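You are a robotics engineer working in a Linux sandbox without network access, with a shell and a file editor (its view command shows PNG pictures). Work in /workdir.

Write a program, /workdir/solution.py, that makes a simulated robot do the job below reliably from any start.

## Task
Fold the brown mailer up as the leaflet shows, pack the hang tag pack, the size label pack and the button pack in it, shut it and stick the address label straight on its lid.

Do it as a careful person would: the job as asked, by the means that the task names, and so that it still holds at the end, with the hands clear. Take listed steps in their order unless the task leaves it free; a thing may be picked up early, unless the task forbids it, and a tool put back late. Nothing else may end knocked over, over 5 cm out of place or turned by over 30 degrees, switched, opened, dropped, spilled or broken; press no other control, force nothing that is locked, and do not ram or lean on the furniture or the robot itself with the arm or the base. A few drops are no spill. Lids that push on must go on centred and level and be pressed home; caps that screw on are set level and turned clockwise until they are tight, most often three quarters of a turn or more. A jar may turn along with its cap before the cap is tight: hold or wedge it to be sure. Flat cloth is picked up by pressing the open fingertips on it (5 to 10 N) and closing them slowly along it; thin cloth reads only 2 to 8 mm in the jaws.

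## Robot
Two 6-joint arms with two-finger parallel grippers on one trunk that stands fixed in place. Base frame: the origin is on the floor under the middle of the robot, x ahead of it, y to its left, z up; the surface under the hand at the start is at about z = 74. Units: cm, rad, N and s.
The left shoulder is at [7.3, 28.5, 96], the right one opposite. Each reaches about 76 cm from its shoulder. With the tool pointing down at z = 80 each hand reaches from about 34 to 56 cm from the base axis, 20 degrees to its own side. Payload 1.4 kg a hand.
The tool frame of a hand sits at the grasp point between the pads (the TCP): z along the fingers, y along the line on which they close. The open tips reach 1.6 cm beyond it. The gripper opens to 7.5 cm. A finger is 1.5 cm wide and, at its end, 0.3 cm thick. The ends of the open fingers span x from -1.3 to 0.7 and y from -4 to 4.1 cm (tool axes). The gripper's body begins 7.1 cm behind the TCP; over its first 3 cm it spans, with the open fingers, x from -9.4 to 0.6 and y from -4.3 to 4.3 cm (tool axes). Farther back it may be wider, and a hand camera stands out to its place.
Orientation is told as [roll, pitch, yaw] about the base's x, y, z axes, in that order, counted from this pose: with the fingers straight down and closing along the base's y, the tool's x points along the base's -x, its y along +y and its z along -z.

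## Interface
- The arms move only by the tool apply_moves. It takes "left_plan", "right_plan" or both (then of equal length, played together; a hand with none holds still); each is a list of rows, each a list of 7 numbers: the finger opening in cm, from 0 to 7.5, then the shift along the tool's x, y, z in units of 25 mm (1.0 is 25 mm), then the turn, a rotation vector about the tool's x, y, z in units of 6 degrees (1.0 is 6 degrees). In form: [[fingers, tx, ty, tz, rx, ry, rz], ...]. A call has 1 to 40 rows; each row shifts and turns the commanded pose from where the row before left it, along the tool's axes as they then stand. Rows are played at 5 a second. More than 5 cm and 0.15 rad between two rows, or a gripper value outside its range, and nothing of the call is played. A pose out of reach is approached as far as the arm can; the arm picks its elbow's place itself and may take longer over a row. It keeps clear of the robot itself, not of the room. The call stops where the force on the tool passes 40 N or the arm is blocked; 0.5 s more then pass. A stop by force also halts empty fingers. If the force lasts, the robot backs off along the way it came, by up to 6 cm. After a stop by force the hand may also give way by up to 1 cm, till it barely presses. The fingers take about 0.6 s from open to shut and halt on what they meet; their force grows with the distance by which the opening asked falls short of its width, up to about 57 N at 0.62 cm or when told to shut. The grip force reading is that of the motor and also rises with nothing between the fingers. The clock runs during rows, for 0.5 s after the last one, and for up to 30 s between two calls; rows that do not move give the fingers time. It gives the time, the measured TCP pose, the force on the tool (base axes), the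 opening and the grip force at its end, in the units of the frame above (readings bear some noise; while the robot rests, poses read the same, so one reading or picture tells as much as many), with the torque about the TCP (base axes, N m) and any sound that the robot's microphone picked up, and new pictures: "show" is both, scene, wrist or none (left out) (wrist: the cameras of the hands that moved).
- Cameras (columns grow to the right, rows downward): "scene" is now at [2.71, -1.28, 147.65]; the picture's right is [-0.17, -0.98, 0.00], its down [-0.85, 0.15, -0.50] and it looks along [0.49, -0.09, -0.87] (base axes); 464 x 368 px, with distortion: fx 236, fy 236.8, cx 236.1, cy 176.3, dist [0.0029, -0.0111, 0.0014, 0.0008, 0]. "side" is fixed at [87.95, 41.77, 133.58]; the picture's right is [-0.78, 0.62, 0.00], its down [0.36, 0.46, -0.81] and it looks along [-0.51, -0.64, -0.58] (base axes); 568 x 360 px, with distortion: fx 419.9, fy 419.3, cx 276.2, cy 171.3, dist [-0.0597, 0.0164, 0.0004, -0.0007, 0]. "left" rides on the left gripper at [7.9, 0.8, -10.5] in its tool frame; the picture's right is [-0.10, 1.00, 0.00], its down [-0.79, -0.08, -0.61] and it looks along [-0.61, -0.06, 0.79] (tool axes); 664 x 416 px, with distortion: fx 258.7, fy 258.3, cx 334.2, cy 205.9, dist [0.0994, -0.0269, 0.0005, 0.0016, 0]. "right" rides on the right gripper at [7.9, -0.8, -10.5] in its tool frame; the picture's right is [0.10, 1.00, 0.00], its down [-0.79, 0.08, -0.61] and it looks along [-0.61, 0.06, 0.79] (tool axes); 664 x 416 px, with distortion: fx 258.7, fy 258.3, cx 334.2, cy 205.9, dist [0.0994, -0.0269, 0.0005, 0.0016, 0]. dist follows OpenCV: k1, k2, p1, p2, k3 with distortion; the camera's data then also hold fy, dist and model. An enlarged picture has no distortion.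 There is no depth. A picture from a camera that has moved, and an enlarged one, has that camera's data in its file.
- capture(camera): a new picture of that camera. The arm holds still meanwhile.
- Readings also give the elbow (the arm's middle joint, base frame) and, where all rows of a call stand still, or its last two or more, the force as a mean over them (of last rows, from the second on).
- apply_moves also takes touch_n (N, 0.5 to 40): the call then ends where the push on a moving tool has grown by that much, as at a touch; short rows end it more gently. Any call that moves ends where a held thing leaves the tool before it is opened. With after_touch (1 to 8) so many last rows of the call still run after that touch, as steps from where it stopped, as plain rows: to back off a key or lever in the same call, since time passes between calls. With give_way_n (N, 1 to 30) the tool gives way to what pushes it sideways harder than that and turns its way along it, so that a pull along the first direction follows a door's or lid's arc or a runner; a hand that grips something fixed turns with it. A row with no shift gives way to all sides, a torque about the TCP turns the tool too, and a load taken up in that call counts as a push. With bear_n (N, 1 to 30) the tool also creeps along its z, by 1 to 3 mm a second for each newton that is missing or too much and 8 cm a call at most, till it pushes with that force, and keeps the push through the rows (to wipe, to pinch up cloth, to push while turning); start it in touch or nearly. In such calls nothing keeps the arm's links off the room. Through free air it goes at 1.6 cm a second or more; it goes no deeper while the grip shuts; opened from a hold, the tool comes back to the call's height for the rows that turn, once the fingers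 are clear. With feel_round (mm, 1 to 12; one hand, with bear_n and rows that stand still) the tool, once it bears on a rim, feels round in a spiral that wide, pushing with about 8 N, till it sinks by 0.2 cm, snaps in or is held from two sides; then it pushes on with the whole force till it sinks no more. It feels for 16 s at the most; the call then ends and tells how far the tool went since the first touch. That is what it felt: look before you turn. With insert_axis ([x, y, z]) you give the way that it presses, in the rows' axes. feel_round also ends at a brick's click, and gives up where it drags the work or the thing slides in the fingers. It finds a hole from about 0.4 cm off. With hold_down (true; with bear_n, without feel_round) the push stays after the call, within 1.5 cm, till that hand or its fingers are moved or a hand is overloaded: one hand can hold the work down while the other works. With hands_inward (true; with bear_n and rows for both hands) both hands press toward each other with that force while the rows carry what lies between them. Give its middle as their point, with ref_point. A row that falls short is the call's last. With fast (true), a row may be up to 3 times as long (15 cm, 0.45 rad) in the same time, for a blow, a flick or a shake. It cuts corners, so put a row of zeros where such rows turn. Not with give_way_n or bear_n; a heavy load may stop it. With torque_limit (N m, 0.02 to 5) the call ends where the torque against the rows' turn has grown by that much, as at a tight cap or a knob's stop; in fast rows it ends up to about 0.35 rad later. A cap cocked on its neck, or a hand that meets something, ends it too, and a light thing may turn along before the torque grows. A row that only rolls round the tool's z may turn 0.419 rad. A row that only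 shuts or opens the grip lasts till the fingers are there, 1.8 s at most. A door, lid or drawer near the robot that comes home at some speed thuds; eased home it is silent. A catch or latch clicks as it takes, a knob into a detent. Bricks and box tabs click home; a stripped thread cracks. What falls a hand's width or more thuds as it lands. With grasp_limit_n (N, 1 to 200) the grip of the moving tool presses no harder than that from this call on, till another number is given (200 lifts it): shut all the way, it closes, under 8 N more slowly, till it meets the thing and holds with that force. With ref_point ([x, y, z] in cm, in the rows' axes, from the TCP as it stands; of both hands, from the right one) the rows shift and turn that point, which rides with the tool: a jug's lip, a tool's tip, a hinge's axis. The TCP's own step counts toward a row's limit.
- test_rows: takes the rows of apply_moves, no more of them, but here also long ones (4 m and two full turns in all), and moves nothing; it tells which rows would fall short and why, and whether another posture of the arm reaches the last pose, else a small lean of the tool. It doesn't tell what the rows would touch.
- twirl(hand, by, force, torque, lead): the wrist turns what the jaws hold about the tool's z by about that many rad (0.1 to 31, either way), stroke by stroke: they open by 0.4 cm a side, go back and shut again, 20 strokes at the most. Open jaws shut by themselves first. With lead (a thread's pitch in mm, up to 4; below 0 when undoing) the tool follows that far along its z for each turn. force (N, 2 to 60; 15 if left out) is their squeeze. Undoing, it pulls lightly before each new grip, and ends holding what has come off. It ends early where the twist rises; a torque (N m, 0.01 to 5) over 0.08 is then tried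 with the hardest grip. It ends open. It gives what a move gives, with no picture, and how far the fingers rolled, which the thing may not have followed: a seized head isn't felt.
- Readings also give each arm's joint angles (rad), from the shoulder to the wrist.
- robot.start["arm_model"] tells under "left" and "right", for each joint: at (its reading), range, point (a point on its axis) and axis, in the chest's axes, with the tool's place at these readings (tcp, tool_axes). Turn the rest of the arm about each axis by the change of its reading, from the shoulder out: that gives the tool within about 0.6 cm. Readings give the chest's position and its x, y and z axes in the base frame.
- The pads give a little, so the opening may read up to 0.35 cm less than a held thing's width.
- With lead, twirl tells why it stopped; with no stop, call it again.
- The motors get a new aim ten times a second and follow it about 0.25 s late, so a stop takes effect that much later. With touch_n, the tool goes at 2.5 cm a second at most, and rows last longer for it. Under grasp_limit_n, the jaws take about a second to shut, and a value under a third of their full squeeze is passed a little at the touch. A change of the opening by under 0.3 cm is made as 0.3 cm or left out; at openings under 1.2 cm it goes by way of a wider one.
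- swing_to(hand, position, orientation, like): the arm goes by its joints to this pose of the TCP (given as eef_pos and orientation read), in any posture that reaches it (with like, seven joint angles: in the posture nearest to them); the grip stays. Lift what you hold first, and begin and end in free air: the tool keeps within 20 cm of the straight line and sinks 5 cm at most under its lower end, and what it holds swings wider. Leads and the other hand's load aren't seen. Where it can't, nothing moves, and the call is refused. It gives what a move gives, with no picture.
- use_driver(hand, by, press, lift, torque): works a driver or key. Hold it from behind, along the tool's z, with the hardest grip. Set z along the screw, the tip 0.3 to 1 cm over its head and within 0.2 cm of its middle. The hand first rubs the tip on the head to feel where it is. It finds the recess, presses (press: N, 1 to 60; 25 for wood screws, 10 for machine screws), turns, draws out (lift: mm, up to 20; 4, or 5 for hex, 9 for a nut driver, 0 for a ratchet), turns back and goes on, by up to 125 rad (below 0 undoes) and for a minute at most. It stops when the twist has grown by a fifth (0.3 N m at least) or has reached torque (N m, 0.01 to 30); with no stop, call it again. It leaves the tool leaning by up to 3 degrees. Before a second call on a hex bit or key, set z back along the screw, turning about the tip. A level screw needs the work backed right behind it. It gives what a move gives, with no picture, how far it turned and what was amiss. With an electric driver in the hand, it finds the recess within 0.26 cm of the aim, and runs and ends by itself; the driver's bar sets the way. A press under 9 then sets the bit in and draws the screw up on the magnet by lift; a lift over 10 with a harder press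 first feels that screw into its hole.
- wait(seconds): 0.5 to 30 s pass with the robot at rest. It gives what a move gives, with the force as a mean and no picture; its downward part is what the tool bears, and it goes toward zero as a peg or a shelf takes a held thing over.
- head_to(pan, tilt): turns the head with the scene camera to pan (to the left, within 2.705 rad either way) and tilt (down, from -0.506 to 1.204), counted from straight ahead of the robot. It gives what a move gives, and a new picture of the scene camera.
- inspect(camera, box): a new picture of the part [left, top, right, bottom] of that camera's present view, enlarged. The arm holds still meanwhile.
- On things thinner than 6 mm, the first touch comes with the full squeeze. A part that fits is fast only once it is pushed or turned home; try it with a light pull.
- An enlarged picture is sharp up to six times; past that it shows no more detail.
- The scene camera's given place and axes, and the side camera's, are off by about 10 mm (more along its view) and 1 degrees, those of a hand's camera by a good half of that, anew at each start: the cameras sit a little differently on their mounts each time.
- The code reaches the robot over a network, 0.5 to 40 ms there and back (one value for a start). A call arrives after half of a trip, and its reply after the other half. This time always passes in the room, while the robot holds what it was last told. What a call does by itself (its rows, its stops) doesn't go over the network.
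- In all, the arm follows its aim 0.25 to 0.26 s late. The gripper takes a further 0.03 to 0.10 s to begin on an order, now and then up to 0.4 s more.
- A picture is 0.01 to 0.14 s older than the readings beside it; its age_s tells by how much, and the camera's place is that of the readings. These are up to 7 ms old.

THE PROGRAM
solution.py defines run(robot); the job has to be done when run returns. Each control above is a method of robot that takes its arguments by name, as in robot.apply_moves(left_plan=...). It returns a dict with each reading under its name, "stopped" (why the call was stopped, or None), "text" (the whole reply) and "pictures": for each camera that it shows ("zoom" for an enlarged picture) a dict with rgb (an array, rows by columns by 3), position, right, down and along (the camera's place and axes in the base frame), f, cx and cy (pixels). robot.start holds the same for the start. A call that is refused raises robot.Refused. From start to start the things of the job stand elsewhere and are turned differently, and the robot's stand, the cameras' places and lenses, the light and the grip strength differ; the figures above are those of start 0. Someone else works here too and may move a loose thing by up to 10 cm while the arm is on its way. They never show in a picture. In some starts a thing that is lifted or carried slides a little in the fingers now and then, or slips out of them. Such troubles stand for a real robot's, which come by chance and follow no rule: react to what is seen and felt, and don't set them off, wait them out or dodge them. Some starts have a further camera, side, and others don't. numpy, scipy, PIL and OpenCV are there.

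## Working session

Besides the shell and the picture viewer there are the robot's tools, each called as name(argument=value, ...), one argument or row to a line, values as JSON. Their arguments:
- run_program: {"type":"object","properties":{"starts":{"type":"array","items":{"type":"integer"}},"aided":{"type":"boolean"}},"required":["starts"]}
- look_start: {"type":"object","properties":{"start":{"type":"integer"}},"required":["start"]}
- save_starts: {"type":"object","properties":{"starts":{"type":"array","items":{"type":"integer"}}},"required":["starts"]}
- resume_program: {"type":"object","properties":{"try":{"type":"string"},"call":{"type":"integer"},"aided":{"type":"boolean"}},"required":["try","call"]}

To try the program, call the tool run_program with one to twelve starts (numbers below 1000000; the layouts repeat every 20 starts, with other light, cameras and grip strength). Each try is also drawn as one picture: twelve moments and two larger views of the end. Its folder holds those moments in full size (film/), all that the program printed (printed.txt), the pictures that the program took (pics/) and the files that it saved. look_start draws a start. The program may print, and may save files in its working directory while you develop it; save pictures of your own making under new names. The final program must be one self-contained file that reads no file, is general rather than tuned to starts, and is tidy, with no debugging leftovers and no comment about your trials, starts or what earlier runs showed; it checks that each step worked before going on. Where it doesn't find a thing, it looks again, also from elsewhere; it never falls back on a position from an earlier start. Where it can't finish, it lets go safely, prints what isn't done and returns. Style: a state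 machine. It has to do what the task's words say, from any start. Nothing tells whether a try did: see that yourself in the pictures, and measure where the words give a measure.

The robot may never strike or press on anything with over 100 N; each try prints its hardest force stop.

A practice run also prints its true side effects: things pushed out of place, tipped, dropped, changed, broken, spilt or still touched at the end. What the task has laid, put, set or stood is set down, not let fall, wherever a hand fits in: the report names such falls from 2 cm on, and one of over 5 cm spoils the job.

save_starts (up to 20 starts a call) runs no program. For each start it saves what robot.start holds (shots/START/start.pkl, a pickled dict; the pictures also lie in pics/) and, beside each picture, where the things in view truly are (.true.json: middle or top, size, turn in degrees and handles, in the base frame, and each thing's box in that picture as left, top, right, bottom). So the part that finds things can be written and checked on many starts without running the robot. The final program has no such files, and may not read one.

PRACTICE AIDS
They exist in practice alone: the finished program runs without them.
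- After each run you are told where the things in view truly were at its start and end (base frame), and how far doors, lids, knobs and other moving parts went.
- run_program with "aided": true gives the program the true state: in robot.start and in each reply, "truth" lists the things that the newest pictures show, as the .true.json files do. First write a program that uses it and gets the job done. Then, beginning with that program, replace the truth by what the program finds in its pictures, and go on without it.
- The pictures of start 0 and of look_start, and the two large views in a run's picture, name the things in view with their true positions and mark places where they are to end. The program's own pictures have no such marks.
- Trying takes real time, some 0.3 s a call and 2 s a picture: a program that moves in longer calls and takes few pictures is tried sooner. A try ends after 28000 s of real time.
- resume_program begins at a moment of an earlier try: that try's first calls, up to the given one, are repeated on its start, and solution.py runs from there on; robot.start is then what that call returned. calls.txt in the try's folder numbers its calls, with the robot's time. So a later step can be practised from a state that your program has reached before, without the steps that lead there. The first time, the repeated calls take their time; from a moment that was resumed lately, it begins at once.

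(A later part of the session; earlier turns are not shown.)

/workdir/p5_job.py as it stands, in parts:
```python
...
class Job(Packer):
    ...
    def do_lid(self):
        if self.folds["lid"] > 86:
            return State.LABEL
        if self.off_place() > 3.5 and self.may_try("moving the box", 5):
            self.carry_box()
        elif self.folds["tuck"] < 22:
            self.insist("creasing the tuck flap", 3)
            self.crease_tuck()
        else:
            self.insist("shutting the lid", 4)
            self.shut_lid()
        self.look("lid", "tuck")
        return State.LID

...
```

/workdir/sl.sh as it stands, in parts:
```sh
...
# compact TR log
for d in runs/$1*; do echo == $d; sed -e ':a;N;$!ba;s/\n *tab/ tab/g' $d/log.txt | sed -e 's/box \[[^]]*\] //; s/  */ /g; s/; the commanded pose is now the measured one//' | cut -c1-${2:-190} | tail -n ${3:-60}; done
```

run_program(
  starts=[121,123,124,125,126,128,130,132],
  aided=true,
)

```text
start 121: the program ran to its end; ended at 479 s after 386 calls; force stops 7, the hardest at 40 N; side effects: none; picture: runs/117_start121/film.png
truly, at the start (base frame, cm): brown mailer middle [36.6, 4.3, 74.1], turned -87.0 degrees; hang tag pack middle [54.5, -18.2, 74.8], turned 172.0 degrees; brown mailer inside top [37.0, 4.3, 74.3], turned -87.0 degrees; size label pack middle [40.6, -36.2, 74.8], turned -42.0 degrees; button pack middle [58.3, -32.1, 74.8], turned 170.0 degrees; address label middle [49.5, 27.3, 81.5], turned -107.0 degrees; brown mailer left front ear middle [27.4, 14.8, 74.1], turned to -0.0 degrees (shut 90.0, open 0.0); brown mailer front wall middle [27.9, 3.8, 74.1], turned to 0.0 degrees (shut 90.0, open 0.0); brown mailer left outer wall middle [36.0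, 16.3, 74.1], turned to -0.0 degrees (shut 90.0, open 0.0); brown mailer left wall top middle [35.9, 19.7, 74.1], turned to 0.0 degrees (shut 90.0, open 0.0); brown mailer right inner wall middle [37.6, -14.6, 74.1], turned to 0.0 degrees (shut 90.0, open 0.0); brown mailer left inner wall middle [35.7, 23.2, 74.1], turned to 0.0 degrees (shut 90.0, open 0.0); brown mailer left back ear middle [44.7, 15.7, 74.1], turned to 0.0 degrees (shut 90.0, open 0.0); brown mailer back wall middle [45.4, 4.7, 74.1], turned to -0.0 degrees (shut 90.0, open 0.0); brown mailer right wall top middle [37.4, -11.2, 74.1], turned to 0.0 degrees (shut 90.0, open 0.0); brown mailer right front ear middle [28.5, -7.1, 74.1], turned to -0.0 degrees (shut 90.0, open 0.0)
truly, at the end (base frame, cm): brown mailer middle [36.6, 4.3, 74.1], turned -87.0 degrees; hang tag pack middle [54.5, -18.2, 74.8], turned 172.0 degrees; brown mailer inside top [37.0, 4.3, 74.3], turned -87.0 degrees; size label pack middle [40.6, -36.2, 74.8], turned -42.0 degrees; button pack middle [58.3, -32.1, 74.8], turned 170.0 degrees; address label middle [49.5, 27.3, 81.5], turned -107.0 degrees; brown mailer left front ear middle [27.4, 14.8, 74.1], turned to -0.0 degrees (shut 90.0, open 0.0); brown mailer left outer wall middle [36.0, 16.3, 74.1], turned to -0.0 degrees (shut 90.0, open 0.0); brown mailer left wall top middle [35.9, 19.7, 74.1], turned to 0.0 degrees (shut 90.0, open 0.0); brown mailer left inner wall middle [35.7, 23.2, 74.1], turned to 0.0 degrees (shut 90.0, open 0.0); brown mailer front wall middle [27.9, 3.8, 74.1], turned to 0.0 degrees (shut 90.0, open 0.0); brown mailer right inner wall middle [37.6, -14.6, 74.1], turned to 0.0 degrees (shut 90.0, open 0.0); brown mailer left back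 ear middle [44.7, 15.7, 74.1], turned to 0.0 degrees (shut 90.0, open 0.0); brown mailer right wall top middle [37.4, -11.2, 74.1], turned to 0.0 degrees (shut 90.0, open 0.0); brown mailer right front ear middle [28.5, -7.1, 74.1], turned to -0.0 degrees (shut 90.0, open 0.0); brown mailer right outer wall middle [37.2, -7.7, 74.1], turned to -0.0 degrees (shut 90.0, open 0.0)
truly, parts that move: brown mailer left front ear turns from 90 (shut) to 0 (open) degrees: -0 at the start, -0 to -0 on the way, -0 at the end; brown mailer front wall turns from 90 (shut) to 0 (open) degrees: 0 at the start, 0 to 0 on the way, 0 at the end; brown mailer left outer wall turns from 90 (shut) to 0 (open) degrees: -0 at the start, -0 to -0 on the way, -0 at the end; brown mailer left wall top turns from 90 (shut) to 0 (open) degrees: 0 at the start, 0 to 0 on the way, 0 at the end; brown mailer right inner wall turns from 90 (shut) to 0 (open) degrees: 0 at the start, 0 to 0 on the way, 0 at the end; brown mailer left inner wall turns from 90 (shut) to 0 (open) degrees: 0 at the start, 0 to 0 on the way, 0 at the end; brown mailer left back ear turns from 90 (shut) to 0 (open) degrees: 0 at the start, 0 to 0 on the way, 0 at the end; brown mailer back wall turns from 90 (shut) to 0 (open) degrees: -0 at the start, -0 to -0 on the way, -0 at the end

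start 123: the program ran to its end; ended at 1199 s after 835 calls; force stops 0; side effects: none; picture: runs/117_start123/film.png
truly, at the start (base frame, cm): brown mailer middle [34.1, -11.2, 74.1], turned -82.0 degrees; hang tag pack middle [38.6, -40.7, 74.8], turned 157.0 degrees; brown mailer inside top [34.5, -11.2, 74.3], turned -82.0 degrees; size label pack middle [51.0, -29.2, 74.8], turned -43.0 degrees; button pack middle [22.4, -32.6, 74.8], turned -121.0 degrees; address label middle [43.8, 24.6, 81.5], turned -97.0 degrees; brown mailer left front ear middle [24.0, -1.5, 74.1], turned to -0.0 degrees (shut 90.0, open 0.0); brown mailer right inner wall middle [36.6, -29.9, 74.1], turned to 0.0 degrees (shut 90.0, open 0.0); brown mailer left outer wall middle [32.4, 0.7, 74.1], turned to -0.0 degrees (shut 90.0, open 0.0); brown mailer right wall top middle [36.2, -26.5, 74.1], turned to 0.0 degrees (shut 90.0, open 0.0); brown mailer left wall top middle [32.0, 4.1, 74.1], turned to 0.0 degrees (shut 90.0, open 0.0); brown mailer right outer wall middle [35.7, -23.1, 74.1], turned to -0.0 degrees (shut 90.0, open 0.0); brown mailer left inner wall middle [31.5, 7.5, 74.1], turned to 0.0 degrees (shut 90.0, open 0.0); brown mailer front wall middle [25.4, -12.4, 74.1], turned to 0.0 degrees (shut 90.0, open 0.0); brown mailer right front ear middle [27.0, -23.3, 74.1], turned to -0.0 degrees (shut 90.0, open 0.0); brown mailer left back ear middle [41.2, 0.9, 74.1], turned to 0.0 degrees (shut 90.0, open 0.0)
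truly, at the end (base frame, cm): brown mailer middle [43.4, -6.8, 74.1], turned -94.0 degrees; hang tag pack middle [43.9, -6.7, 75.1], turned -94.0 degrees; size label pack middle [44.0, -6.9, 76.8], turned 86.0 degrees; button pack middle [43.9, -6.6, 78.5], turned -94.0 degrees; address label middle [43.8, 24.6, 81.5], turned -97.0 degrees; brown mailer tuck flap middle [37.2, -6.4, 86.8], turned to 34.4 degrees (shut 90.0, open 0.0); brown mailer right lid wing middle [42.6, -14.3, 81.7], turned to 94.2 degrees (shut 90.0, open 0.0); brown mailer right wall top middle [42.9, -15.3, 80.5], turned to 82.4 degrees (shut 90.0, open 0.0); brown mailer left lid wing middle [43.6, 0.8, 81.7], turned to 93.8 degrees (shut 90.0, open 0.0); brown mailer left wall top middle [44.0, 1.7, 80.5], turned to 77.9 degrees (shut 90.0, open 0.0); brown mailer right outer wall middle [42.8, -15.6, 77.3], turned to 89.6 degrees (shut 90.0, open 0.0); brown mailer right inner wall middle [42.9, -14.9, 77.4], turned to 96.9 degrees (shut 90.0, open 0.0); brown mailer lid middle [44.5, -6.8, 83.6], turned to 53.9 degrees (shut 90.0, open 0.0); brown mailer left outer wall middle [44.0, 2.0, 77.3], turned to 89.7 degrees (shut 90.0, open 0.0); brown mailer left inner wall middle [43.9, 1.3, 77.5], turned to 101.3 degrees (shut 90.0, open 0.0); label feeder middle [48.1, 24.0, 77.7], turned -97.0 degrees
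truly, parts that move: brown mailer left front ear turns from 90 (shut) to 0 (open) degrees: -0 at the start, -21.2 to 90.1 on the way, 90 at the end; brown mailer right inner wall turns from 90 (shut) to 0 (open) degrees: 0 at the start, -0.6 to 124.3 on the way, 96.9 at the end; brown mailer left outer wall turns from 90 (shut) to 0 (open) degrees: -0 at the start, -0.1 to 90.4 on the way, 89.7 at the end; brown mailer right wall top turns from 90 (shut) to 0 (open) degrees: 0 at the start, -0.5 to 84.9 on the way, 82.4 at the end; brown mailer left wall top turns from 90 (shut) to 0 (open) degrees: 0 at the start, -0.7 to 79.5 on the way, 77.9 at the end; brown mailer right outer wall turns from 90 (shut) to 0 (open) degrees: -0 at the start, -0.1 to 91.4 on the way, 89.6 at the end; brown mailer left inner wall turns from 90 (shut) to 0 (open) degrees: 0 at the start, -0.4 to 126.8 on the way, 101.3 at the end; brown mailer front wall turns from 90 (shut) to 0 (open) degrees: 0 at the start, 0 to 144.4 on the way, 90.7 at the end

start 124: the program ran to its end; ended at 1251 s after 723 calls; force stops 2, the hardest at 44 N; side effects: none; picture: runs/117_start124/film.png
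truly, at the start (base frame, cm): brown mailer middle [38.0, -3.7, 74.1], turned -127.0 degrees; hang tag pack middle [46.7, -35.3, 74.8], turned -75.0 degrees; brown mailer inside top [38.3, -3.9, 74.3], turned -127.0 degrees; size label pack middle [64.9, -29.2, 74.8], turned 131.0 degrees; button pack middle [36.4, -32.3, 74.8], turned -118.0 degrees; address label middle [52.1, 21.1, 81.5], turned -96.0 degrees; brown mailer front wall middle [30.9, 1.5, 74.1], turned to 0.0 degrees (shut 90.0, open 0.0); brown mailer right inner wall middle [26.7, -18.9, 74.1], turned to 0.0 degrees (shut 90.0, open 0.0); brown mailer right wall top middle [28.7, -16.1, 74.1], turned to 0.0 degrees (shut 90.0, open 0.0); brown mailer left front ear middle [37.5, 10.3, 74.1], turned to -0.0 degrees (shut 90.0, open 0.0); brown mailer right back ear middle [38.4, -17.7, 74.1], turned to 0.0 degrees (shut 90.0, open 0.0); brown mailer right outer wall middle [30.8, -13.3, 74.1], turned to -0.0 degrees (shut 90.0, open 0.0); brown mailer right front ear middle [24.5, -7.4, 74.1], turned to -0.0 degrees (shut 90.0, open 0.0); brown mailer right lid wing middle [46.0, -22.1, 74.1], turned to 0.0 degrees (shut 90.0, open 0.0); brown mailer left outer wall middle [45.1, 6.0, 74.1], turned to -0.0 degrees (shut 90.0, open 0.0); brown mailer left wall top middle [47.2, 8.8, 74.1], turned to 0.0 degrees (shut 90.0, open 0.0)
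truly, at the end (base frame, cm): brown mailer middle [36.6, 1.0, 74.1], turned -131.0 degrees; hang tag pack middle [46.7, -35.3, 74.8], turned -75.0 degrees; brown mailer inside top [36.9, 0.8, 74.3], turned -131.0 degrees; size label pack middle [64.9, -29.2, 74.8], turned 131.0 degrees; button pack middle [30.1, -35.2, 74.8], turned 0.0 degrees; address label middle [52.1, 21.1, 81.5], turned -96.0 degrees; brown mailer right lid wing middle [40.8, -15.8, 82.3], turned to 0.2 degrees (shut 90.0, open 0.0); brown mailer left front ear middle [39.2, 10.3, 77.7], turned to 83.1 degrees (shut 90.0, open 0.0); brown mailer front wall middle [31.7, 5.2, 77.2], turned to 75.2 degrees (shut 90.0, open 0.0); brown mailer left inner wall middle [46.5, 12.6, 81.5], turned to 28.9 degrees (shut 90.0, open 0.0); brown mailer right inner wall middle [29.8, -6.8, 81.2], turned to 70.7 degrees (shut 90.0, open 0.0); brown mailer right wall top middle [28.1, -8.8, 79.3], turned to 28.2 degrees (shut 90.0, open 0.0); brown mailer left wall top middle [45.7, 11.6, 78.4], turned to 0.9 degrees (shut 90.0, open 0.0); brown mailer right back ear middle [35.5, -9.6, 78.0], turned to 83.4 degrees (shut 90.0, open 0.0); brown mailer left outer wall middle [43.9, 9.6, 76.2], turned to 39.6 degrees (shut 90.0, open 0.0); brown mailer tuck flap middle [51.9, -12.1, 88.0], turned to -0.0 degrees (shut 90.0, open 0.0)
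truly, parts that move: brown mailer front wall turns from 90 (shut) to 0 (open) degrees: 0 at the start, 0 to 140.1 on the way, 75.2 at the end; brown mailer right inner wall turns from 90 (shut) to 0 (open) degrees: 0 at the start, -0.5 to 123.8 on the way, 70.7 at the end; brown mailer right wall top turns from 90 (shut) to 0 (open) degrees: 0 at the start, -0.3 to 55.1 on the way, 28.2 at the end; brown mailer left front ear turns from 90 (shut) to 0 (open) degrees: -0 at the start, -10.4 to 89.1 on the way, 83.1 at the end; brown mailer right back ear turns from 90 (shut) to 0 (open) degrees: 0 at the start, 0 to 161.6 on the way, 83.4 at the end; brown mailer right outer wall turns from 90 (shut) to 0 (open) degrees: -0 at the start, -0.2 to 90.8 on the way, 88.4 at the end; brown mailer right front ear turns from 90 (shut) to 0 (open) degrees: -0 at the start, -10.4 to 101.7 on the way, 83.4 at the end; brown mailer right lid wing turns from 90 (shut) to 0 (open) degrees: 0 at the start, 0 to 0.4 on the way, 0.2 at the end

start 125: the program ran to its end; ended at 1201 s after 836 calls; force stops 0; side effects: none; picture: runs/117_start125/film.png
truly, at the start (base frame, cm): brown mailer middle [33.2, 3.2, 74.1], turned -105.0 degrees; hang tag pack middle [57.9, -18.5, 74.8], turned -118.0 degrees; brown mailer inside top [33.6, 3.1, 74.3], turned -105.0 degrees; size label pack middle [41.3, -28.3, 74.8], turned 16.0 degrees; button pack middle [28.8, -24.4, 74.8], turned 23.0 degrees; address label middle [46.8, 27.4, 81.5], turned -67.0 degrees; brown mailer left outer wall middle [36.4, 14.8, 74.1], turned to -0.0 degrees (shut 90.0, open 0.0); brown mailer left front ear middle [27.7, 16.1, 74.1], turned to -0.0 degrees (shut 90.0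, open 0.0); brown mailer right inner wall middle [28.2, -15.1, 74.1], turned to 0.0 degrees (shut 90.0, open 0.0); brown mailer front wall middle [24.7, 5.5, 74.1], turned to 0.0 degrees (shut 90.0, open 0.0); brown mailer left wall top middle [37.3, 18.1, 74.1], turned to 0.0 degrees (shut 90.0, open 0.0); brown mailer right wall top middle [29.1, -11.8, 74.1], turned to 0.0 degrees (shut 90.0, open 0.0); brown mailer left inner wall middle [38.2, 21.4, 74.1], turned to 0.0 degrees (shut 90.0, open 0.0); brown mailer left back ear middle [44.5, 11.5, 74.1], turned to 0.0 degrees (shut 90.0, open 0.0); brown mailer right back ear middle [38.7, -9.7, 74.1], turned to 0.0 degrees (shut 90.0, open 0.0); brown mailer right outer wall middle [30.1, -8.4, 74.1], turned to -0.0 degrees (shut 90.0, open 0.0)
truly, at the end (base frame, cm): brown mailer middle [40.8, -4.7, 74.1], turned -94.0 degrees; hang tag pack middle [41.3, -4.8, 75.1], turned 85.0 degrees; brown mailer inside top [41.2, -4.7, 74.3], turned -94.0 degrees; size label pack middle [41.4, -4.6, 76.8], turned 86.0 degrees; button pack middle [41.4, -4.4, 78.5], turned 85.0 degrees; address label middle [46.8, 27.4, 81.5], turned -67.0 degrees; brown mailer tuck flap middle [34.7, -4.3, 86.4], turned to 42.5 degrees (shut 90.0, open 0.0); brown mailer right lid wing middle [40.0, -12.3, 81.7], turned to 92.6 degrees (shut 90.0, open 0.0); brown mailer right wall top middle [40.3, -13.2, 80.5], turned to 76.7 degrees (shut 90.0, open 0.0); brown mailer left lid wing middle [41.1, 2.9, 81.7], turned to 92.6 degrees (shut 90.0, open 0.0); brown mailer left wall top middle [41.4, 3.8, 80.5], turned to 78.2 degrees (shut 90.0, open 0.0); brown mailer right outer wall middle [40.2, -13.5, 77.3], turned to 89.7 degrees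 (shut 90.0, open 0.0); brown mailer right inner wall middle [40.3, -12.8, 77.5], turned to 102.5 degrees (shut 90.0, open 0.0); brown mailer lid middle [41.9, -4.8, 83.6], turned to 53.9 degrees (shut 90.0, open 0.0); brown mailer left outer wall middle [41.5, 4.1, 77.3], turned to 89.7 degrees (shut 90.0, open 0.0); brown mailer left inner wall middle [41.4, 3.4, 77.5], turned to 101.1 degrees (shut 90.0, open 0.0)
truly, parts that move: brown mailer left outer wall turns from 90 (shut) to 0 (open) degrees: -0 at the start, -0.2 to 90.4 on the way, 89.7 at the end; brown mailer left front ear turns from 90 (shut) to 0 (open) degrees: -0 at the start, -23.6 to 90 on the way, 90 at the end; brown mailer right inner wall turns from 90 (shut) to 0 (open) degrees: 0 at the start, -0.2 to 123.8 on the way, 102.5 at the end; brown mailer front wall turns from 90 (shut) to 0 (open) degrees: 0 at the start, 0 to 145.2 on the way, 90.8 at the end; brown mailer left wall top turns from 90 (shut) to 0 (open) degrees: 0 at the start, -0.3 to 79.5 on the way, 78.2 at the end; brown mailer right wall top turns from 90 (shut) to 0 (open) degrees: 0 at the start, -0.6 to 83.7 on the way, 76.7 at the end; brown mailer left inner wall turns from 90 (shut) to 0 (open) degrees: 0 at the start, -0.3 to 126.3 on the way, 101.1 at the end; brown mailer left back ear turns from 90 (shut) to 0 (open) degrees: 0 at the start, 0 to 163.4 on the way, 90 at the end

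start 126: the program ran to its end; ended at 1226 s after 849 calls; force stops 0; side effects: none; picture: runs/117_start126/film.png
truly, at the start (base frame, cm): brown mailer middle [42.5, 4.9, 74.1], turned -91.0 degrees; hang tag pack middle [53.8, -18.3, 74.8], turned -93.0 degrees; brown mailer inside top [42.9, 4.9, 74.3], turned -91.0 degrees; size label pack middle [64.3, -17.3, 74.8], turned 109.0 degrees; button pack middle [42.9, -37.3, 74.8], turned -13.0 degrees; address label middle [51.5, 26.0, 81.5], turned -100.0 degrees; brown mailer right inner wall middle [42.1, -14.0, 74.1], turned to 0.0 degrees (shut 90.0, open 0.0); brown mailer right wall top middle [42.2, -10.5, 74.1], turned to 0.0 degrees (shut 90.0, open 0.0); brown mailer right front ear middle [33.6, -5.9, 74.1], turned to -0.0 degrees (shut 90.0, open 0.0); brown mailer right outer wall middle [42.3, -7.1, 74.1], turned to -0.0 degrees (shut 90.0, open 0.0); brown mailer front wall middle [33.7, 5.1, 74.1], turned to 0.0 degrees (shut 90.0, open 0.0); brown mailer left front ear middle [34.0, 16.1, 74.1], turned to -0.0 degrees (shut 90.0, open 0.0); brown mailer right back ear middle [50.9, -6.2, 74.1], turned to 0.0 degrees (shut 90.0, open 0.0); brown mailer left outer wall middle [42.7, 16.9, 74.1], turned to -0.0 degrees (shut 90.0, open 0.0); brown mailer left wall top middle [42.8, 20.4, 74.1], turned to 0.0 degrees (shut 90.0, open 0.0); brown mailer left inner wall middle [42.9, 23.8, 74.1], turned to 0.0 degrees (shut 90.0, open 0.0)
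truly, at the end (base frame, cm): brown mailer middle [42.5, -3.8, 74.1], turned -89.0 degrees; hang tag pack middle [42.9, -3.7, 75.1], turned 90.0 degrees; size label pack middle [42.8, -3.7, 76.8], turned -89.0 degrees; button pack middle [42.9, -3.9, 78.5], turned 91.0 degrees; address label middle [51.5, 26.0, 81.5], turned -100.0 degrees; brown mailer tuck flap middle [36.3, -3.9, 86.8], turned to 34.8 degrees (shut 90.0, open 0.0); brown mailer right lid wing middle [42.3, -11.4, 81.7], turned to 93.8 degrees (shut 90.0, open 0.0); brown mailer right wall top middle [42.6, -12.3, 80.5], turned to 74.8 degrees (shut 90.0, open 0.0); brown mailer left lid wing middle [42.1, 3.7, 81.8], turned to 94.5 degrees (shut 90.0, open 0.0); brown mailer left wall top middle [42.4, 4.7, 80.5], turned to 77.8 degrees (shut 90.0, open 0.0); brown mailer right outer wall middle [42.6, -12.7, 77.3], turned to 89.8 degrees (shut 90.0, open 0.0); brown mailer right inner wall middle [42.6, -12.0, 77.5], turned to 104.3 degrees (shut 90.0, open 0.0); brown mailer left outer wall middle [42.4, 5.0, 77.3], turned to 89.7 degrees (shut 90.0, open 0.0); brown mailer left inner wall middle [42.4, 4.3, 77.5], turned to 101.4 degrees (shut 90.0, open 0.0); brown mailer lid middle [43.5, -3.8, 83.6], turned to 53.7 degrees (shut 90.0, open 0.0); brown mailer front wall middle [36.9, -3.9, 77.3], turned to 90.7 degrees (shut 90.0, open 0.0)
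truly, parts that move: brown mailer right inner wall turns from 90 (shut) to 0 (open) degrees: 0 at the start, -0.1 to 124.9 on the way, 104.3 at the end; brown mailer right wall top turns from 90 (shut) to 0 (open) degrees: 0 at the start, -0.8 to 79.5 on the way, 74.8 at the end; brown mailer right front ear turns from 90 (shut) to 0 (open) degrees: -0 at the start, -24.7 to 95.1 on the way, 89.5 at the end; brown mailer right outer wall turns from 90 (shut) to 0 (open) degrees: -0 at the start, -0.1 to 90.4 on the way, 89.8 at the end; brown mailer front wall turns from 90 (shut) to 0 (open) degrees: 0 at the start, 0 to 145.6 on the way, 90.7 at the end; brown mailer left front ear turns from 90 (shut) to 0 (open) degrees: -0 at the start, -24.7 to 91.8 on the way, 90 at the end; brown mailer right back ear turns from 90 (shut) to 0 (open) degrees: 0 at the start, 0 to 158 on the way, 89.5 at the end; brown mailer left outer wall turns from 90 (shut) to 0 (open) degrees: -0 at the start, -0.1 to 90.8 on the way, 89.7 at the end

start 128: the program ran to its end; ended at 1545 s after 1080 calls; force stops 1, the hardest at 40 N; side effects: none; picture: runs/117_start128/film.png
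truly, at the start (base frame, cm): brown mailer middle [39.3, 2.0, 74.1], turned -83.0 degrees; hang tag pack middle [46.1, -33.8, 74.8], turned -62.0 degrees; brown mailer inside top [39.7, 2.1, 74.3], turned -83.0 degrees; size label pack middle [57.6, -24.2, 74.8], turned -120.0 degrees; button pack middle [67.1, -19.1, 74.8], turned 32.0 degrees; address label middle [51.5, 24.6, 81.5], turned -96.0 degrees; brown mailer left front ear middle [29.3, 11.8, 74.1], turned to -0.0 degrees (shut 90.0, open 0.0); brown mailer left outer wall middle [37.8, 13.9, 74.1], turned to -0.0 degrees (shut 90.0, open 0.0); brown mailer left wall top middle [37.3, 17.4, 74.1], turned to 0.0 degrees (shut 90.0, open 0.0); brown mailer left inner wall middle [36.9, 20.8, 74.1], turned to 0.0 degrees (shut 90.0, open 0.0); brown mailer front wall middle [30.6, 0.9, 74.1], turned to 0.0 degrees (shut 90.0, open 0.0); brown mailer left back ear middle [46.5, 14.0, 74.1], turned to 0.0 degrees (shut 90.0, open 0.0); brown mailer right front ear middle [32.0, -10.0, 74.1], turned to -0.0 degrees (shut 90.0, open 0.0); brown mailer back wall middle [48.0, 3.1, 74.1], turned to -0.0 degrees (shut 90.0, open 0.0); brown mailer right inner wall middle [41.6, -16.8, 74.1], turned to 0.0 degrees (shut 90.0, open 0.0); brown mailer right wall top middle [41.2, -13.4, 74.1], turned to 0.0 degrees (shut 90.0, open 0.0)
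truly, at the end (base frame, cm): brown mailer middle [44.0, -5.0, 74.1], turned -85.0 degrees; hang tag pack middle [44.7, -4.8, 75.1], turned 95.0 degrees; brown mailer inside top [44.4, -4.9, 74.3], turned -85.0 degrees; size label pack middle [44.5, -4.8, 76.8], turned 95.0 degrees; button pack middle [44.6, -4.9, 78.5], turned 95.0 degrees; address label middle [51.5, 24.6, 81.5], turned -96.0 degrees; brown mailer tuck flap middle [37.8, -5.6, 86.6], turned to 37.3 degrees (shut 90.0, open 0.0); brown mailer right lid wing middle [44.4, -12.6, 81.7], turned to 92.9 degrees (shut 90.0, open 0.0); brown mailer right wall top middle [44.8, -13.5, 80.5], turned to 76.4 degrees (shut 90.0, open 0.0); brown mailer left lid wing middle [43.0, 2.6, 81.7], turned to 91.5 degrees (shut 90.0, open 0.0); brown mailer left wall top middle [43.3, 3.5, 80.5], turned to 89.2 degrees (shut 90.0, open 0.0); brown mailer right outer wall middle [44.8, -13.8, 77.3], turned to 89.7 degrees (shut 90.0, open 0.0); brown mailer right inner wall middle [44.8, -13.1, 77.5], turned to 102.8 degrees (shut 90.0, open 0.0); brown mailer left front ear middle [40.2, 3.2, 77.1], turned to 89.5 degrees (shut 90.0, open 0.0); brown mailer lid middle [45.0, -4.9, 83.6], turned to 54.2 degrees (shut 90.0, open 0.0); brown mailer left outer wall middle [43.2, 3.8, 77.3], turned to 89.6 degrees (shut 90.0, open 0.0)
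truly, parts that move: brown mailer left front ear turns from 90 (shut) to 0 (open) degrees: -0 at the start, -24 to 90.2 on the way, 89.5 at the end; brown mailer left outer wall turns from 90 (shut) to 0 (open) degrees: -0 at the start, -0.1 to 90.5 on the way, 89.6 at the end; brown mailer left wall top turns from 90 (shut) to 0 (open) degrees: 0 at the start, -1.5 to 91.6 on the way, 89.2 at the end; brown mailer left inner wall turns from 90 (shut) to 0 (open) degrees: 0 at the start, -0.3 to 132.4 on the way, 90.1 at the end; brown mailer front wall turns from 90 (shut) to 0 (open) degrees: 0 at the start, 0 to 145.4 on the way, 90.7 at the end; brown mailer left back ear turns from 90 (shut) to 0 (open) degrees: 0 at the start, 0 to 148.7 on the way, 90 at the end; brown mailer right front ear turns from 90 (shut) to 0 (open) degrees: -0 at the start, -24 to 101.8 on the way, 89.6 at the end; brown mailer back wall turns from 90 (shut) to 0 (open) degrees: -0 at the start, -0.1 to 91.2 on the way, 91.2 at the end

start 130: the program ran to its end; ended at 1217 s after 844 calls; force stops 0; side effects: none; picture: runs/117_start130/film.png
truly, at the start (base frame, cm): brown mailer middle [38.8, 2.1, 74.1], turned -89.0 degrees; hang tag pack middle [52.0, -21.9, 74.8], turned 55.0 degrees; brown mailer inside top [39.2, 2.1, 74.3], turned -89.0 degrees; size label pack middle [52.2, -33.2, 74.8], turned 134.0 degrees; button pack middle [34.8, -28.5, 74.8], turned -106.0 degrees; address label middle [56.8, 24.7, 81.5], turned -63.0 degrees; brown mailer left front ear middle [29.8, 12.9, 74.1], turned to -0.0 degrees (shut 90.0, open 0.0); brown mailer left outer wall middle [38.5, 14.1, 74.1], turned to -0.0 degrees (shut 90.0, open 0.0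); brown mailer front wall middle [30.0, 1.9, 74.1], turned to -0.0 degrees (shut 90.0, open 0.0); brown mailer left wall top middle [38.4, 17.6, 74.1], turned to 0.0 degrees (shut 90.0, open 0.0); brown mailer left inner wall middle [38.3, 21.0, 74.1], turned to 0.0 degrees (shut 90.0, open 0.0); brown mailer right front ear middle [30.4, -9.1, 74.1], turned to -0.0 degrees (shut 90.0, open 0.0); brown mailer right inner wall middle [39.3, -16.8, 74.1], turned to 0.0 degrees (shut 90.0, open 0.0); brown mailer left back ear middle [47.2, 13.3, 74.1], turned to 0.0 degrees (shut 90.0, open 0.0); brown mailer right wall top middle [39.2, -13.4, 74.1], turned to 0.0 degrees (shut 90.0, open 0.0); brown mailer right outer wall middle [39.1, -9.9, 74.1], turned to -0.0 degrees (shut 90.0, open 0.0)
truly, at the end (base frame, cm): brown mailer middle [42.4, -2.9, 74.1], turned -94.0 degrees; hang tag pack middle [42.9, -3.2, 75.1], turned 85.0 degrees; brown mailer inside top [42.8, -2.9, 74.3], turned -94.0 degrees; size label pack middle [43.3, -2.9, 76.8], turned -95.0 degrees; button pack middle [43.0, -2.7, 78.5], turned 85.0 degrees; address label middle [56.8, 24.7, 81.5], turned -63.0 degrees; brown mailer tuck flap middle [36.2, -2.5, 86.8], turned to 34.0 degrees (shut 90.0, open 0.0); brown mailer left lid wing middle [42.6, 4.7, 81.7], turned to 91.8 degrees (shut 90.0, open 0.0); brown mailer right lid wing middle [41.6, -10.5, 81.7], turned to 90.9 degrees (shut 90.0, open 0.0); brown mailer left wall top middle [43.0, 5.6, 80.5], turned to 86.0 degrees (shut 90.0, open 0.0); brown mailer right wall top middle [41.8, -11.4, 80.5], turned to 77.0 degrees (shut 90.0, open 0.0); brown mailer left outer wall middle [43.0, 5.9, 77.3], turned to 89.6 degrees (shut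 90.0, open 0.0); brown mailer right outer wall middle [41.8, -11.7, 77.3], turned to 89.7 degrees (shut 90.0, open 0.0); brown mailer left inner wall middle [43.0, 5.2, 77.4], turned to 93.3 degrees (shut 90.0, open 0.0); brown mailer right inner wall middle [41.9, -11.0, 77.5], turned to 102.1 degrees (shut 90.0, open 0.0); brown mailer lid middle [43.4, -3.0, 83.6], turned to 53.9 degrees (shut 90.0, open 0.0)
truly, parts that move: brown mailer left front ear turns from 90 (shut) to 0 (open) degrees: -0 at the start, -24.5 to 90.9 on the way, 90 at the end; brown mailer left outer wall turns from 90 (shut) to 0 (open) degrees: -0 at the start, -0.1 to 90.6 on the way, 89.6 at the end; brown mailer front wall turns from 90 (shut) to 0 (open) degrees: -0 at the start, -0 to 145.6 on the way, 90.7 at the end; brown mailer left wall top turns from 90 (shut) to 0 (open) degrees: 0 at the start, -0.6 to 87.2 on the way, 86 at the end; brown mailer left inner wall turns from 90 (shut) to 0 (open) degrees: 0 at the start, -0.5 to 126.4 on the way, 93.3 at the end; brown mailer right front ear turns from 90 (shut) to 0 (open) degrees: -0 at the start, -24.5 to 101.5 on the way, 89.5 at the end; brown mailer right inner wall turns from 90 (shut) to 0 (open) degrees: 0 at the start, -0.1 to 124.1 on the way, 102.1 at the end; brown mailer left back ear turns from 90 (shut) to 0 (open) degrees: 0 at the start, -0.4 to 165.2 on the way, 90 at the end

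start 132: the program ran to its end; ended at 1243 s after 722 calls; force stops 0; side effects: none; picture: runs/117_start132/film.png
truly, at the start (base frame, cm): brown mailer middle [43.3, 2.2, 74.1], turned -95.0 degrees; hang tag pack middle [50.1, -26.4, 74.8], turned -69.0 degrees; brown mailer inside top [43.7, 2.2, 74.3], turned -95.0 degrees; size label pack middle [59.8, -18.9, 74.8], turned 42.0 degrees; button pack middle [30.1, -30.5, 74.8], turned -67.0 degrees; address label middle [50.5, 25.9, 81.5], turned -54.0 degrees; brown mailer front wall middle [34.5, 2.9, 74.1], turned to 0.0 degrees (shut 90.0, open 0.0); brown mailer left front ear middle [35.5, 13.9, 74.1], turned to -0.0 degrees (shut 90.0, open 0.0); brown mailer right front ear middle [33.8, -8.1, 74.1], turned to -0.0 degrees (shut 90.0, open 0.0); brown mailer left outer wall middle [44.3, 14.2, 74.1], turned to -0.0 degrees (shut 90.0, open 0.0); brown mailer left wall top middle [44.5, 17.6, 74.1], turned to 0.0 degrees (shut 90.0, open 0.0); brown mailer right outer wall middle [42.3, -9.8, 74.1], turned to -0.0 degrees (shut 90.0, open 0.0); brown mailer right inner wall middle [41.8, -16.7, 74.1], turned to 0.0 degrees (shut 90.0, open 0.0); brown mailer left inner wall middle [44.8, 21.1, 74.1], turned to 0.0 degrees (shut 90.0, open 0.0); brown mailer right wall top middle [42.0, -13.2, 74.1], turned to 0.0 degrees (shut 90.0, open 0.0); brown mailer back wall middle [52.1, 1.5, 74.1], turned to -0.0 degrees (shut 90.0, open 0.0)
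truly, at the end (base frame, cm): brown mailer middle [37.8, -1.6, 74.1], turned -107.0 degrees; hang tag pack middle [50.1, -26.4, 74.8], turned -69.0 degrees; brown mailer inside top [38.1, -1.7, 74.3], turned -107.0 degrees; size label pack middle [55.4, -35.7, 74.8], turned 0.0 degrees; button pack middle [28.6, -34.5, 74.8], turned 0.0 degrees; address label middle [50.5, 25.9, 81.5], turned -54.0 degrees; brown mailer right inner wall middle [34.7, -11.8, 81.4], turned to 71.3 degrees (shut 90.0, open 0.0); brown mailer right wall top middle [34.0, -14.1, 79.3], turned to 23.3 degrees (shut 90.0, open 0.0); brown mailer left front ear middle [36.7, 7.9, 77.5], turned to 83.1 degrees (shut 90.0, open 0.0); brown mailer left inner wall middle [42.7, 15.0, 79.0], turned to 27.8 degrees (shut 90.0, open 0.0); brown mailer left wall top middle [42.1, 12.8, 76.4], turned to 4.5 degrees (shut 90.0, open 0.0); brown mailer right outer wall middle [34.6, -12.1, 76.6], turned to 49.7 degrees (shut 90.0, open 0.0); brown mailer right front ear middle [31.7, -9.0, 77.5], turned to 82.3 degrees (shut 90.0, open 0.0); brown mailer front wall middle [31.8, 0.1, 77.2], turned to 80.1 degrees (shut 90.0, open 0.0); brown mailer left outer wall middle [41.1, 9.7, 75.2], turned to 19.6 degrees (shut 90.0, open 0.0); brown mailer right lid wing middle [48.4, -15.3, 82.4], turned to -0.7 degrees (shut 90.0, open 0.0)
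truly, parts that move: brown mailer front wall turns from 90 (shut) to 0 (open) degrees: 0 at the start, 0 to 145.6 on the way, 80.1 at the end; brown mailer left front ear turns from 90 (shut) to 0 (open) degrees: -0 at the start, -24.7 to 88.8 on the way, 83.1 at the end; brown mailer right front ear turns from 90 (shut) to 0 (open) degrees: -0 at the start, -24.7 to 144.3 on the way, 82.3 at the end; brown mailer left outer wall turns from 90 (shut) to 0 (open) degrees: -0 at the start, -0.4 to 87.4 on the way, 19.6 at the end; brown mailer left wall top turns from 90 (shut) to 0 (open) degrees: 0 at the start, 0 to 12.8 on the way, 4.5 at the end; brown mailer right outer wall turns from 90 (shut) to 0 (open) degrees: -0 at the start, -1.3 to 90.4 on the way, 49.7 at the end; brown mailer right inner wall turns from 90 (shut) to 0 (open) degrees: 0 at the start, -0.2 to 125.1 on the way, 71.3 at the end; brown mailer left inner wall turns from 90 (shut) to 0 (open) degrees: 0 at the start, -0.6 to 62 on the way, 27.8 at the end
```

```bash
cd /workdir
for n in 123 125 126 128 130; do echo == $n; grep -A9 -m1 "shut_lid$" runs/117_start$n/log.txt | sed -e 's/box \[[^]]*\] //; s/  */ /g; s/; the commanded pose is now the measured one//; s/shut_lid //; s/ gf=[0-9]*//; s/ read=.*//' | cut -c1-120 | head -8; done
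```

```text
== 123
- 731 shut_lid
 TR 738 lid=1.3 tuck=33.4 back=90.0 -3 0 | r g=5.40 tip=[ 6.68 1.56 21.92] f=[ 1. 0. -1.]
 TR 740 lid=36.3 tuck=57.1 back=91.2 -3 0 | r g=5.40 tip=[-1.46 1.28 15.66] f=[ 0. 0. -2.]
 TR 742 lid=51.9 tuck=82.8 back=90.9 -3 0 | r g=5.45 tip=[-2.3 1.13 10.83] f=[ 4. 0. -4.]
 TR 744 lid=82.8 tuck=72.2 back=89.5 -3 0 | r g=5.42 tip=[-3.43 1.13 6.78] f=[ 6. 0. -3.]
 TR 746 lid=87.6 tuck=29.5 back=90.7 -3 0 | r g=5.35 tip=[-4.23 1.25 6.91] f=[ 1. 0. -16.]
 TR 748 lid=51.5 tuck=35.2 back=90.7 -3 0 | r g=5.40 tip=[-2.77 1.56 14.53] f=[ 0. -0. 2.]
 LOOK 757 t=1101 [42.6 -5.5] -3 | pred lid=91 tuck=88 | front=89 back=92 lid=51 tuck=35 lfe=90 lbe=90 lo=90 lt=78 li=102
== 125
- 732 shut_lid
 TR 739 lid=1.6 tuck=34.8 back=90.0 -4 0 | r g=5.39 tip=[ 6.25 1.6 21.69] f=[-0. -0. -0.]
 TR 741 lid=34.3 tuck=63.6 back=91.2 -4 0 | r g=5.39 tip=[-1.37 1.45 15.65] f=[ 1. 0. -2.]
 TR 743 lid=48.5 tuck=96.5 back=91.1 -4 0 | r g=5.42 tip=[-1.78 1.31 10.83] f=[ 3. 0. -4.]
 TR 745 lid=71.9 tuck=91.7 back=90.9 -4 0 | r g=5.48 tip=[-3.07 1.23 7.62] f=[ 7. 1. -5.]
 TR 747 lid=87.0 tuck=39.1 back=91.2 -4 0 | r g=5.37 tip=[-3.81 1.39 6.85] f=[ 0. -0. -15.]
 TR 749 lid=49.4 tuck=42.7 back=91.2 -4 0 | r g=5.39 tip=[-2.72 1.41 14.66] f=[-0. -0. 1.]
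 LOOK 758 t=1100 [42.1 -5.4] -4 | pred lid=91 tuck=88 | front=89 back=93 lid=49 tuck=43 lfe=90 lbe=90 lo=90 lt=78 li=101
== 126
- 745 shut_lid
 TR 752 lid=1.2 tuck=32.6 back=90.4 0 0 | r g=5.41 tip=[ 6.52 1.63 21.83] f=[ 0. -0. -0.]
 TR 754 lid=36.3 tuck=60.3 back=91.2 0 0 | r g=5.41 tip=[-1.52 1.33 15.51] f=[ 0. 0. -2.]
 TR 756 lid=51.0 tuck=84.7 back=91.0 0 0 | r g=5.44 tip=[-2.21 1.18 10.93] f=[ 4. 0. -4.]
 TR 758 lid=83.8 tuck=68.4 back=90.0 0 0 | r g=5.42 tip=[-3.48 0.95 6.87] f=[ 6. 0. -3.]
 TR 760 lid=87.7 tuck=29.3 back=90.7 0 0 | r g=5.38 tip=[-4.35 1.27 6.93] f=[ 1. 0. -16.]
 TR 762 lid=51.6 tuck=36.2 back=90.7 0 0 | r g=5.41 tip=[-2.65 1.7 15.16] f=[ 1. -0. -1.]
 LOOK 771 t=1125 [42. -4.6] -0 | pred lid=91 tuck=88 | front=91 back=93 lid=52 tuck=36 lfe=90 lbe=90 lo=90 lt=78 li=102 
== 128
- 974 shut_lid
 TR 981 lid=1.3 tuck=35.1 back=90.0 1 0 | r g=5.39 tip=[ 6.49 1.51 21.88] f=[ 0. -0. -1.]
 TR 983 lid=36.7 tuck=59.6 back=91.2 1 0 | r g=5.39 tip=[-1.56 1.4 15.48] f=[-0. 0. -2.]
 TR 985 lid=50.8 tuck=88.8 back=90.9 1 0 | r g=5.42 tip=[-2.09 1.25 10.85] f=[ 4. 0. -4.]
 TR 987 lid=78.8 tuck=82.2 back=89.8 2 0 | r g=5.44 tip=[-3.3 1.2 7.08] f=[ 6. 0. -4.]
 TR 989 lid=87.2 tuck=33.4 back=91.1 2 0 | r g=5.36 tip=[-4.12 1.31 6.96] f=[ 1. 0. -16.]
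 TR 991 lid=50.5 tuck=38.4 back=91.1 2 0 | r g=5.39 tip=[-2.56 1.69 14.62] f=[0. 0. 1.]
 LOOK 1000 t=1448 [43. -6.] 1 | pred lid=91 tuck=88 | front=89 back=92 lid=50 tuck=38 lfe=90 lbe=90 lo=90 lt=89 li=90 lw
== 130
- 740 shut_lid
 TR 747 lid=1.3 tuck=33.2 back=90.3 -4 0 | r g=5.41 tip=[ 6.8 1.68 21.85] f=[ 0. 0. -1.]
 TR 749 lid=38.4 tuck=58.2 back=91.2 -4 0 | r g=5.41 tip=[-1.61 1.3 15.3 ] f=[ 0. 0. -1.]
 TR 751 lid=52.3 tuck=82.5 back=91.0 -4 0 | r g=5.45 tip=[-2.31 1.2 10.83] f=[ 5. 1. -4.]
 TR 753 lid=83.9 tuck=68.0 back=90.3 -4 0 | r g=5.43 tip=[-3.55 0.9 6.84] f=[ 6. 1. -3.]
 TR 755 lid=87.6 tuck=29.8 back=90.7 -4 0 | r g=5.36 tip=[-4.4 1.31 6.87] f=[ 1. 0. -16.]
 TR 757 lid=51.8 tuck=35.0 back=90.7 -4 0 | r g=5.41 tip=[-2.66 1.72 15.16] f=[ 0. -0. -1.]
 LOOK 766 t=1115 [42.5 -3.3] -5 | pred lid=91 tuck=88 | front=89 back=93 lid=52 tuck=35 lfe=90 lbe=90 lo=90 lt=86 li=94 
```

```bash
cd /workdir && sed -e 's/  */ /g; s/; the commanded pose is now the measured one//; s/(the readings are from after the stop)//' runs/117_start121/log.txt | cut -c1-170 | head -14; for n in 124 132; do echo == $n; grep -A22 -m1 "crease_outer_wall right" runs/117_start$n/log.txt | sed -e 's/  */ /g; s/; the commanded pose is now the measured one//; s/(the readings are from after the stop)//; s/| pred[^|]*|//' | cut -c1-200 | head -19; done
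```

```text
gauge (array([36.6, 4.3, 74. ]), array([37.37, 5.08, 74. ]), np.float64(0.3063774176177958)) bounds 20.0 -43.5 75.0 (18, 75, -46)
cal right 0.97 [ 0.3 0.5 -0.3 2.5 0.4 4. ]
cal left 0.99 [-0.7 0.8 -0.4 -0. -0.9 0.6]
 label (array([50.01, 28.11, 81.59]), np.float64(-16.438051718423313)) (array([50.15, 28.15, 81.5 ]), np.float64(-16.693622582382204))
 packs htp [ 55. -17.] 172 slp [ 42. -35.] 138 bp [ 59. -31.] 171
- 90 shift_pack hang tag pack
- 90 take_pack hang tag pack 172.20139339683612 0
PRINT While putting the blank in its place: the hang tag pack is not where it was
- 93 recover
 STOP 96 stopped in row 1 (right hand): the force on the tool passed its limit at 40 N 
PRINT While freeing the right hand: stopped in row 1 (right hand): the force on the tool passed its limit at 40 N 
 LOOK 104 t=121 [37.4 5.1] 3 | pred base=0 front=0 back=0 lid=0 | lw=2 | share 0.94
 packs htp [ 55. -17.] 172 slp [ 42. -35.] 138 bp [ 59. -31.] 171
- 114 shift_pack hang tag pack
== 124
- 513 crease_outer_wall right
 LOOK 533 t=797 [36.3 -3.6] 3  front=75 lfe=84 lbe=84 li=27 rfe=84 rbe=82 ro=43 ri=34 | share 0.94
- 533 crease_outer_wall left
 LOOK 553 t=828 [36.3 -3.6] 3  front=74 lfe=84 lbe=84 lo=41 li=30 rfe=84 rbe=83 ro=42 ri=34 | share 0.92
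- 553 hold_back_up
 LOOK 574 t=858 [39.7 -4.3] -4  front=74 back=87 lfe=84 lbe=91 lo=40 li=29 rfe=86 rbe=82 ro=42 ri=33 | share 0.80 WRONG lbe=85/91
- 574 roll_wall right
 STOP 587 stopped in row 2 (right hand): the force on the tool passed its limit at 44 N 
PRINT While locking the side walls: stopped in row 2 (right hand): the force on the tool passed its limit at 44 N 
- 587 recover
 LOOK 596 t=888 [38.6 -3.9] -11  front=76 back=87 tuck=-2 lfe=83 lbe=98 lo=40 li=29 rfe=71 rbe=84 ro=55 ri=95 rw=2 | share 0.73 WRONG lo=58/40 li=45/29 rbe=95/84
 packs htp [ 45. -34.] 105 slp [ 64. -28.] 132 bp [ 29. -34.] 0
- 606 roll_wall right
 seat right False calls 47
 LOOK 666 t=982 [38.6 -3.9] -11 TILT 28  front=76 back=43 lid=-5 lfe=83 lbe=51 lo=40 li=29 lw=-4 rfe=71 rbe=95 ro=52 rt=36 ri=75 rw=2 | share 0.25 0.26 WRONG lbe=96/51 lo=58/40 li=45/29 back=87/43 lid
PRINT While locking the side walls: the mailer is not clearly seen
- 666 recover
 LOOK 670 t=998 [38.6 -3.9] -11  front=75 back=84 lid=-6 tuck=-2 lfe=83 lbe=128 lo=40 li=29 rfe=71 rbe=84 ro=52 rt=36 ri=75 rw=2 | share 0.31 0.31 WRONG lbe=96/128 lo=58/40 li=45/29 lid=1/-6 rbe=95/84
PRINT While looking again: the mailer is not clearly seen
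== 132
- 446 crease_outer_wall right
 LOOK 466 t=690 [37.6 -4.5] 1  front=78 lid=-2 tuck=2 lfe=84 lbe=83 lt=3 li=27 rfe=83 rbe=82 ro=42 rt=8 ri=26 | share 0.97
- 466 crease_outer_wall left
 LOOK 486 t=722 [37.7 -4.5] 1  front=77 tuck=2 lfe=84 lbe=83 lo=41 lt=5 li=29 rfe=83 rbe=82 ro=42 rt=8 ri=26 | share 0.97
- 486 hold_back_up
 LOOK 507 t=750 [39.7 -4.2] -2  front=77 back=86 lfe=84 lbe=90 lo=40 lt=5 li=29 rfe=85 rbe=81 ro=41 rt=2 ri=30 | share 0.80
- 507 roll_wall right
 STOP 519 stopped in row 3 (right hand): the held thing left the tool
 STOP 528 stopped in row 3 (right hand): the held thing left the tool
 seat right False calls 49
 LOOK 569 t=834 [40.8 -4.8] 4  front=81 back=86 lfe=83 lbe=85 lo=40 lt=5 li=29 rfe=84 rbe=84 ro=51 rt=36 ri=75 | share 0.73
- 569 roll_wall right
 STOP 574 stopped in row 5 (right hand): the held thing left the tool
 STOP 582 stopped in row 4 (right hand): the arm was blocked
PRINT While locking the side walls: stopped in row 4 (right hand): the arm was blocked
- 582 recover
 LOOK 591 t=864 [40.3 -4.5] -0  front=81 back=87 lfe=83 lbe=88 lo=18 lt=5 li=28 rfe=80 rbe=84 ro=51 rt=28 ri=70 rw=2 | share 0.73 WRONG rbe=99/84
 packs htp [ 49. -26.] 111 slp [ 55. -35.] -0 bp [ 28. -34.] 0
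- 601 roll_wall right
```

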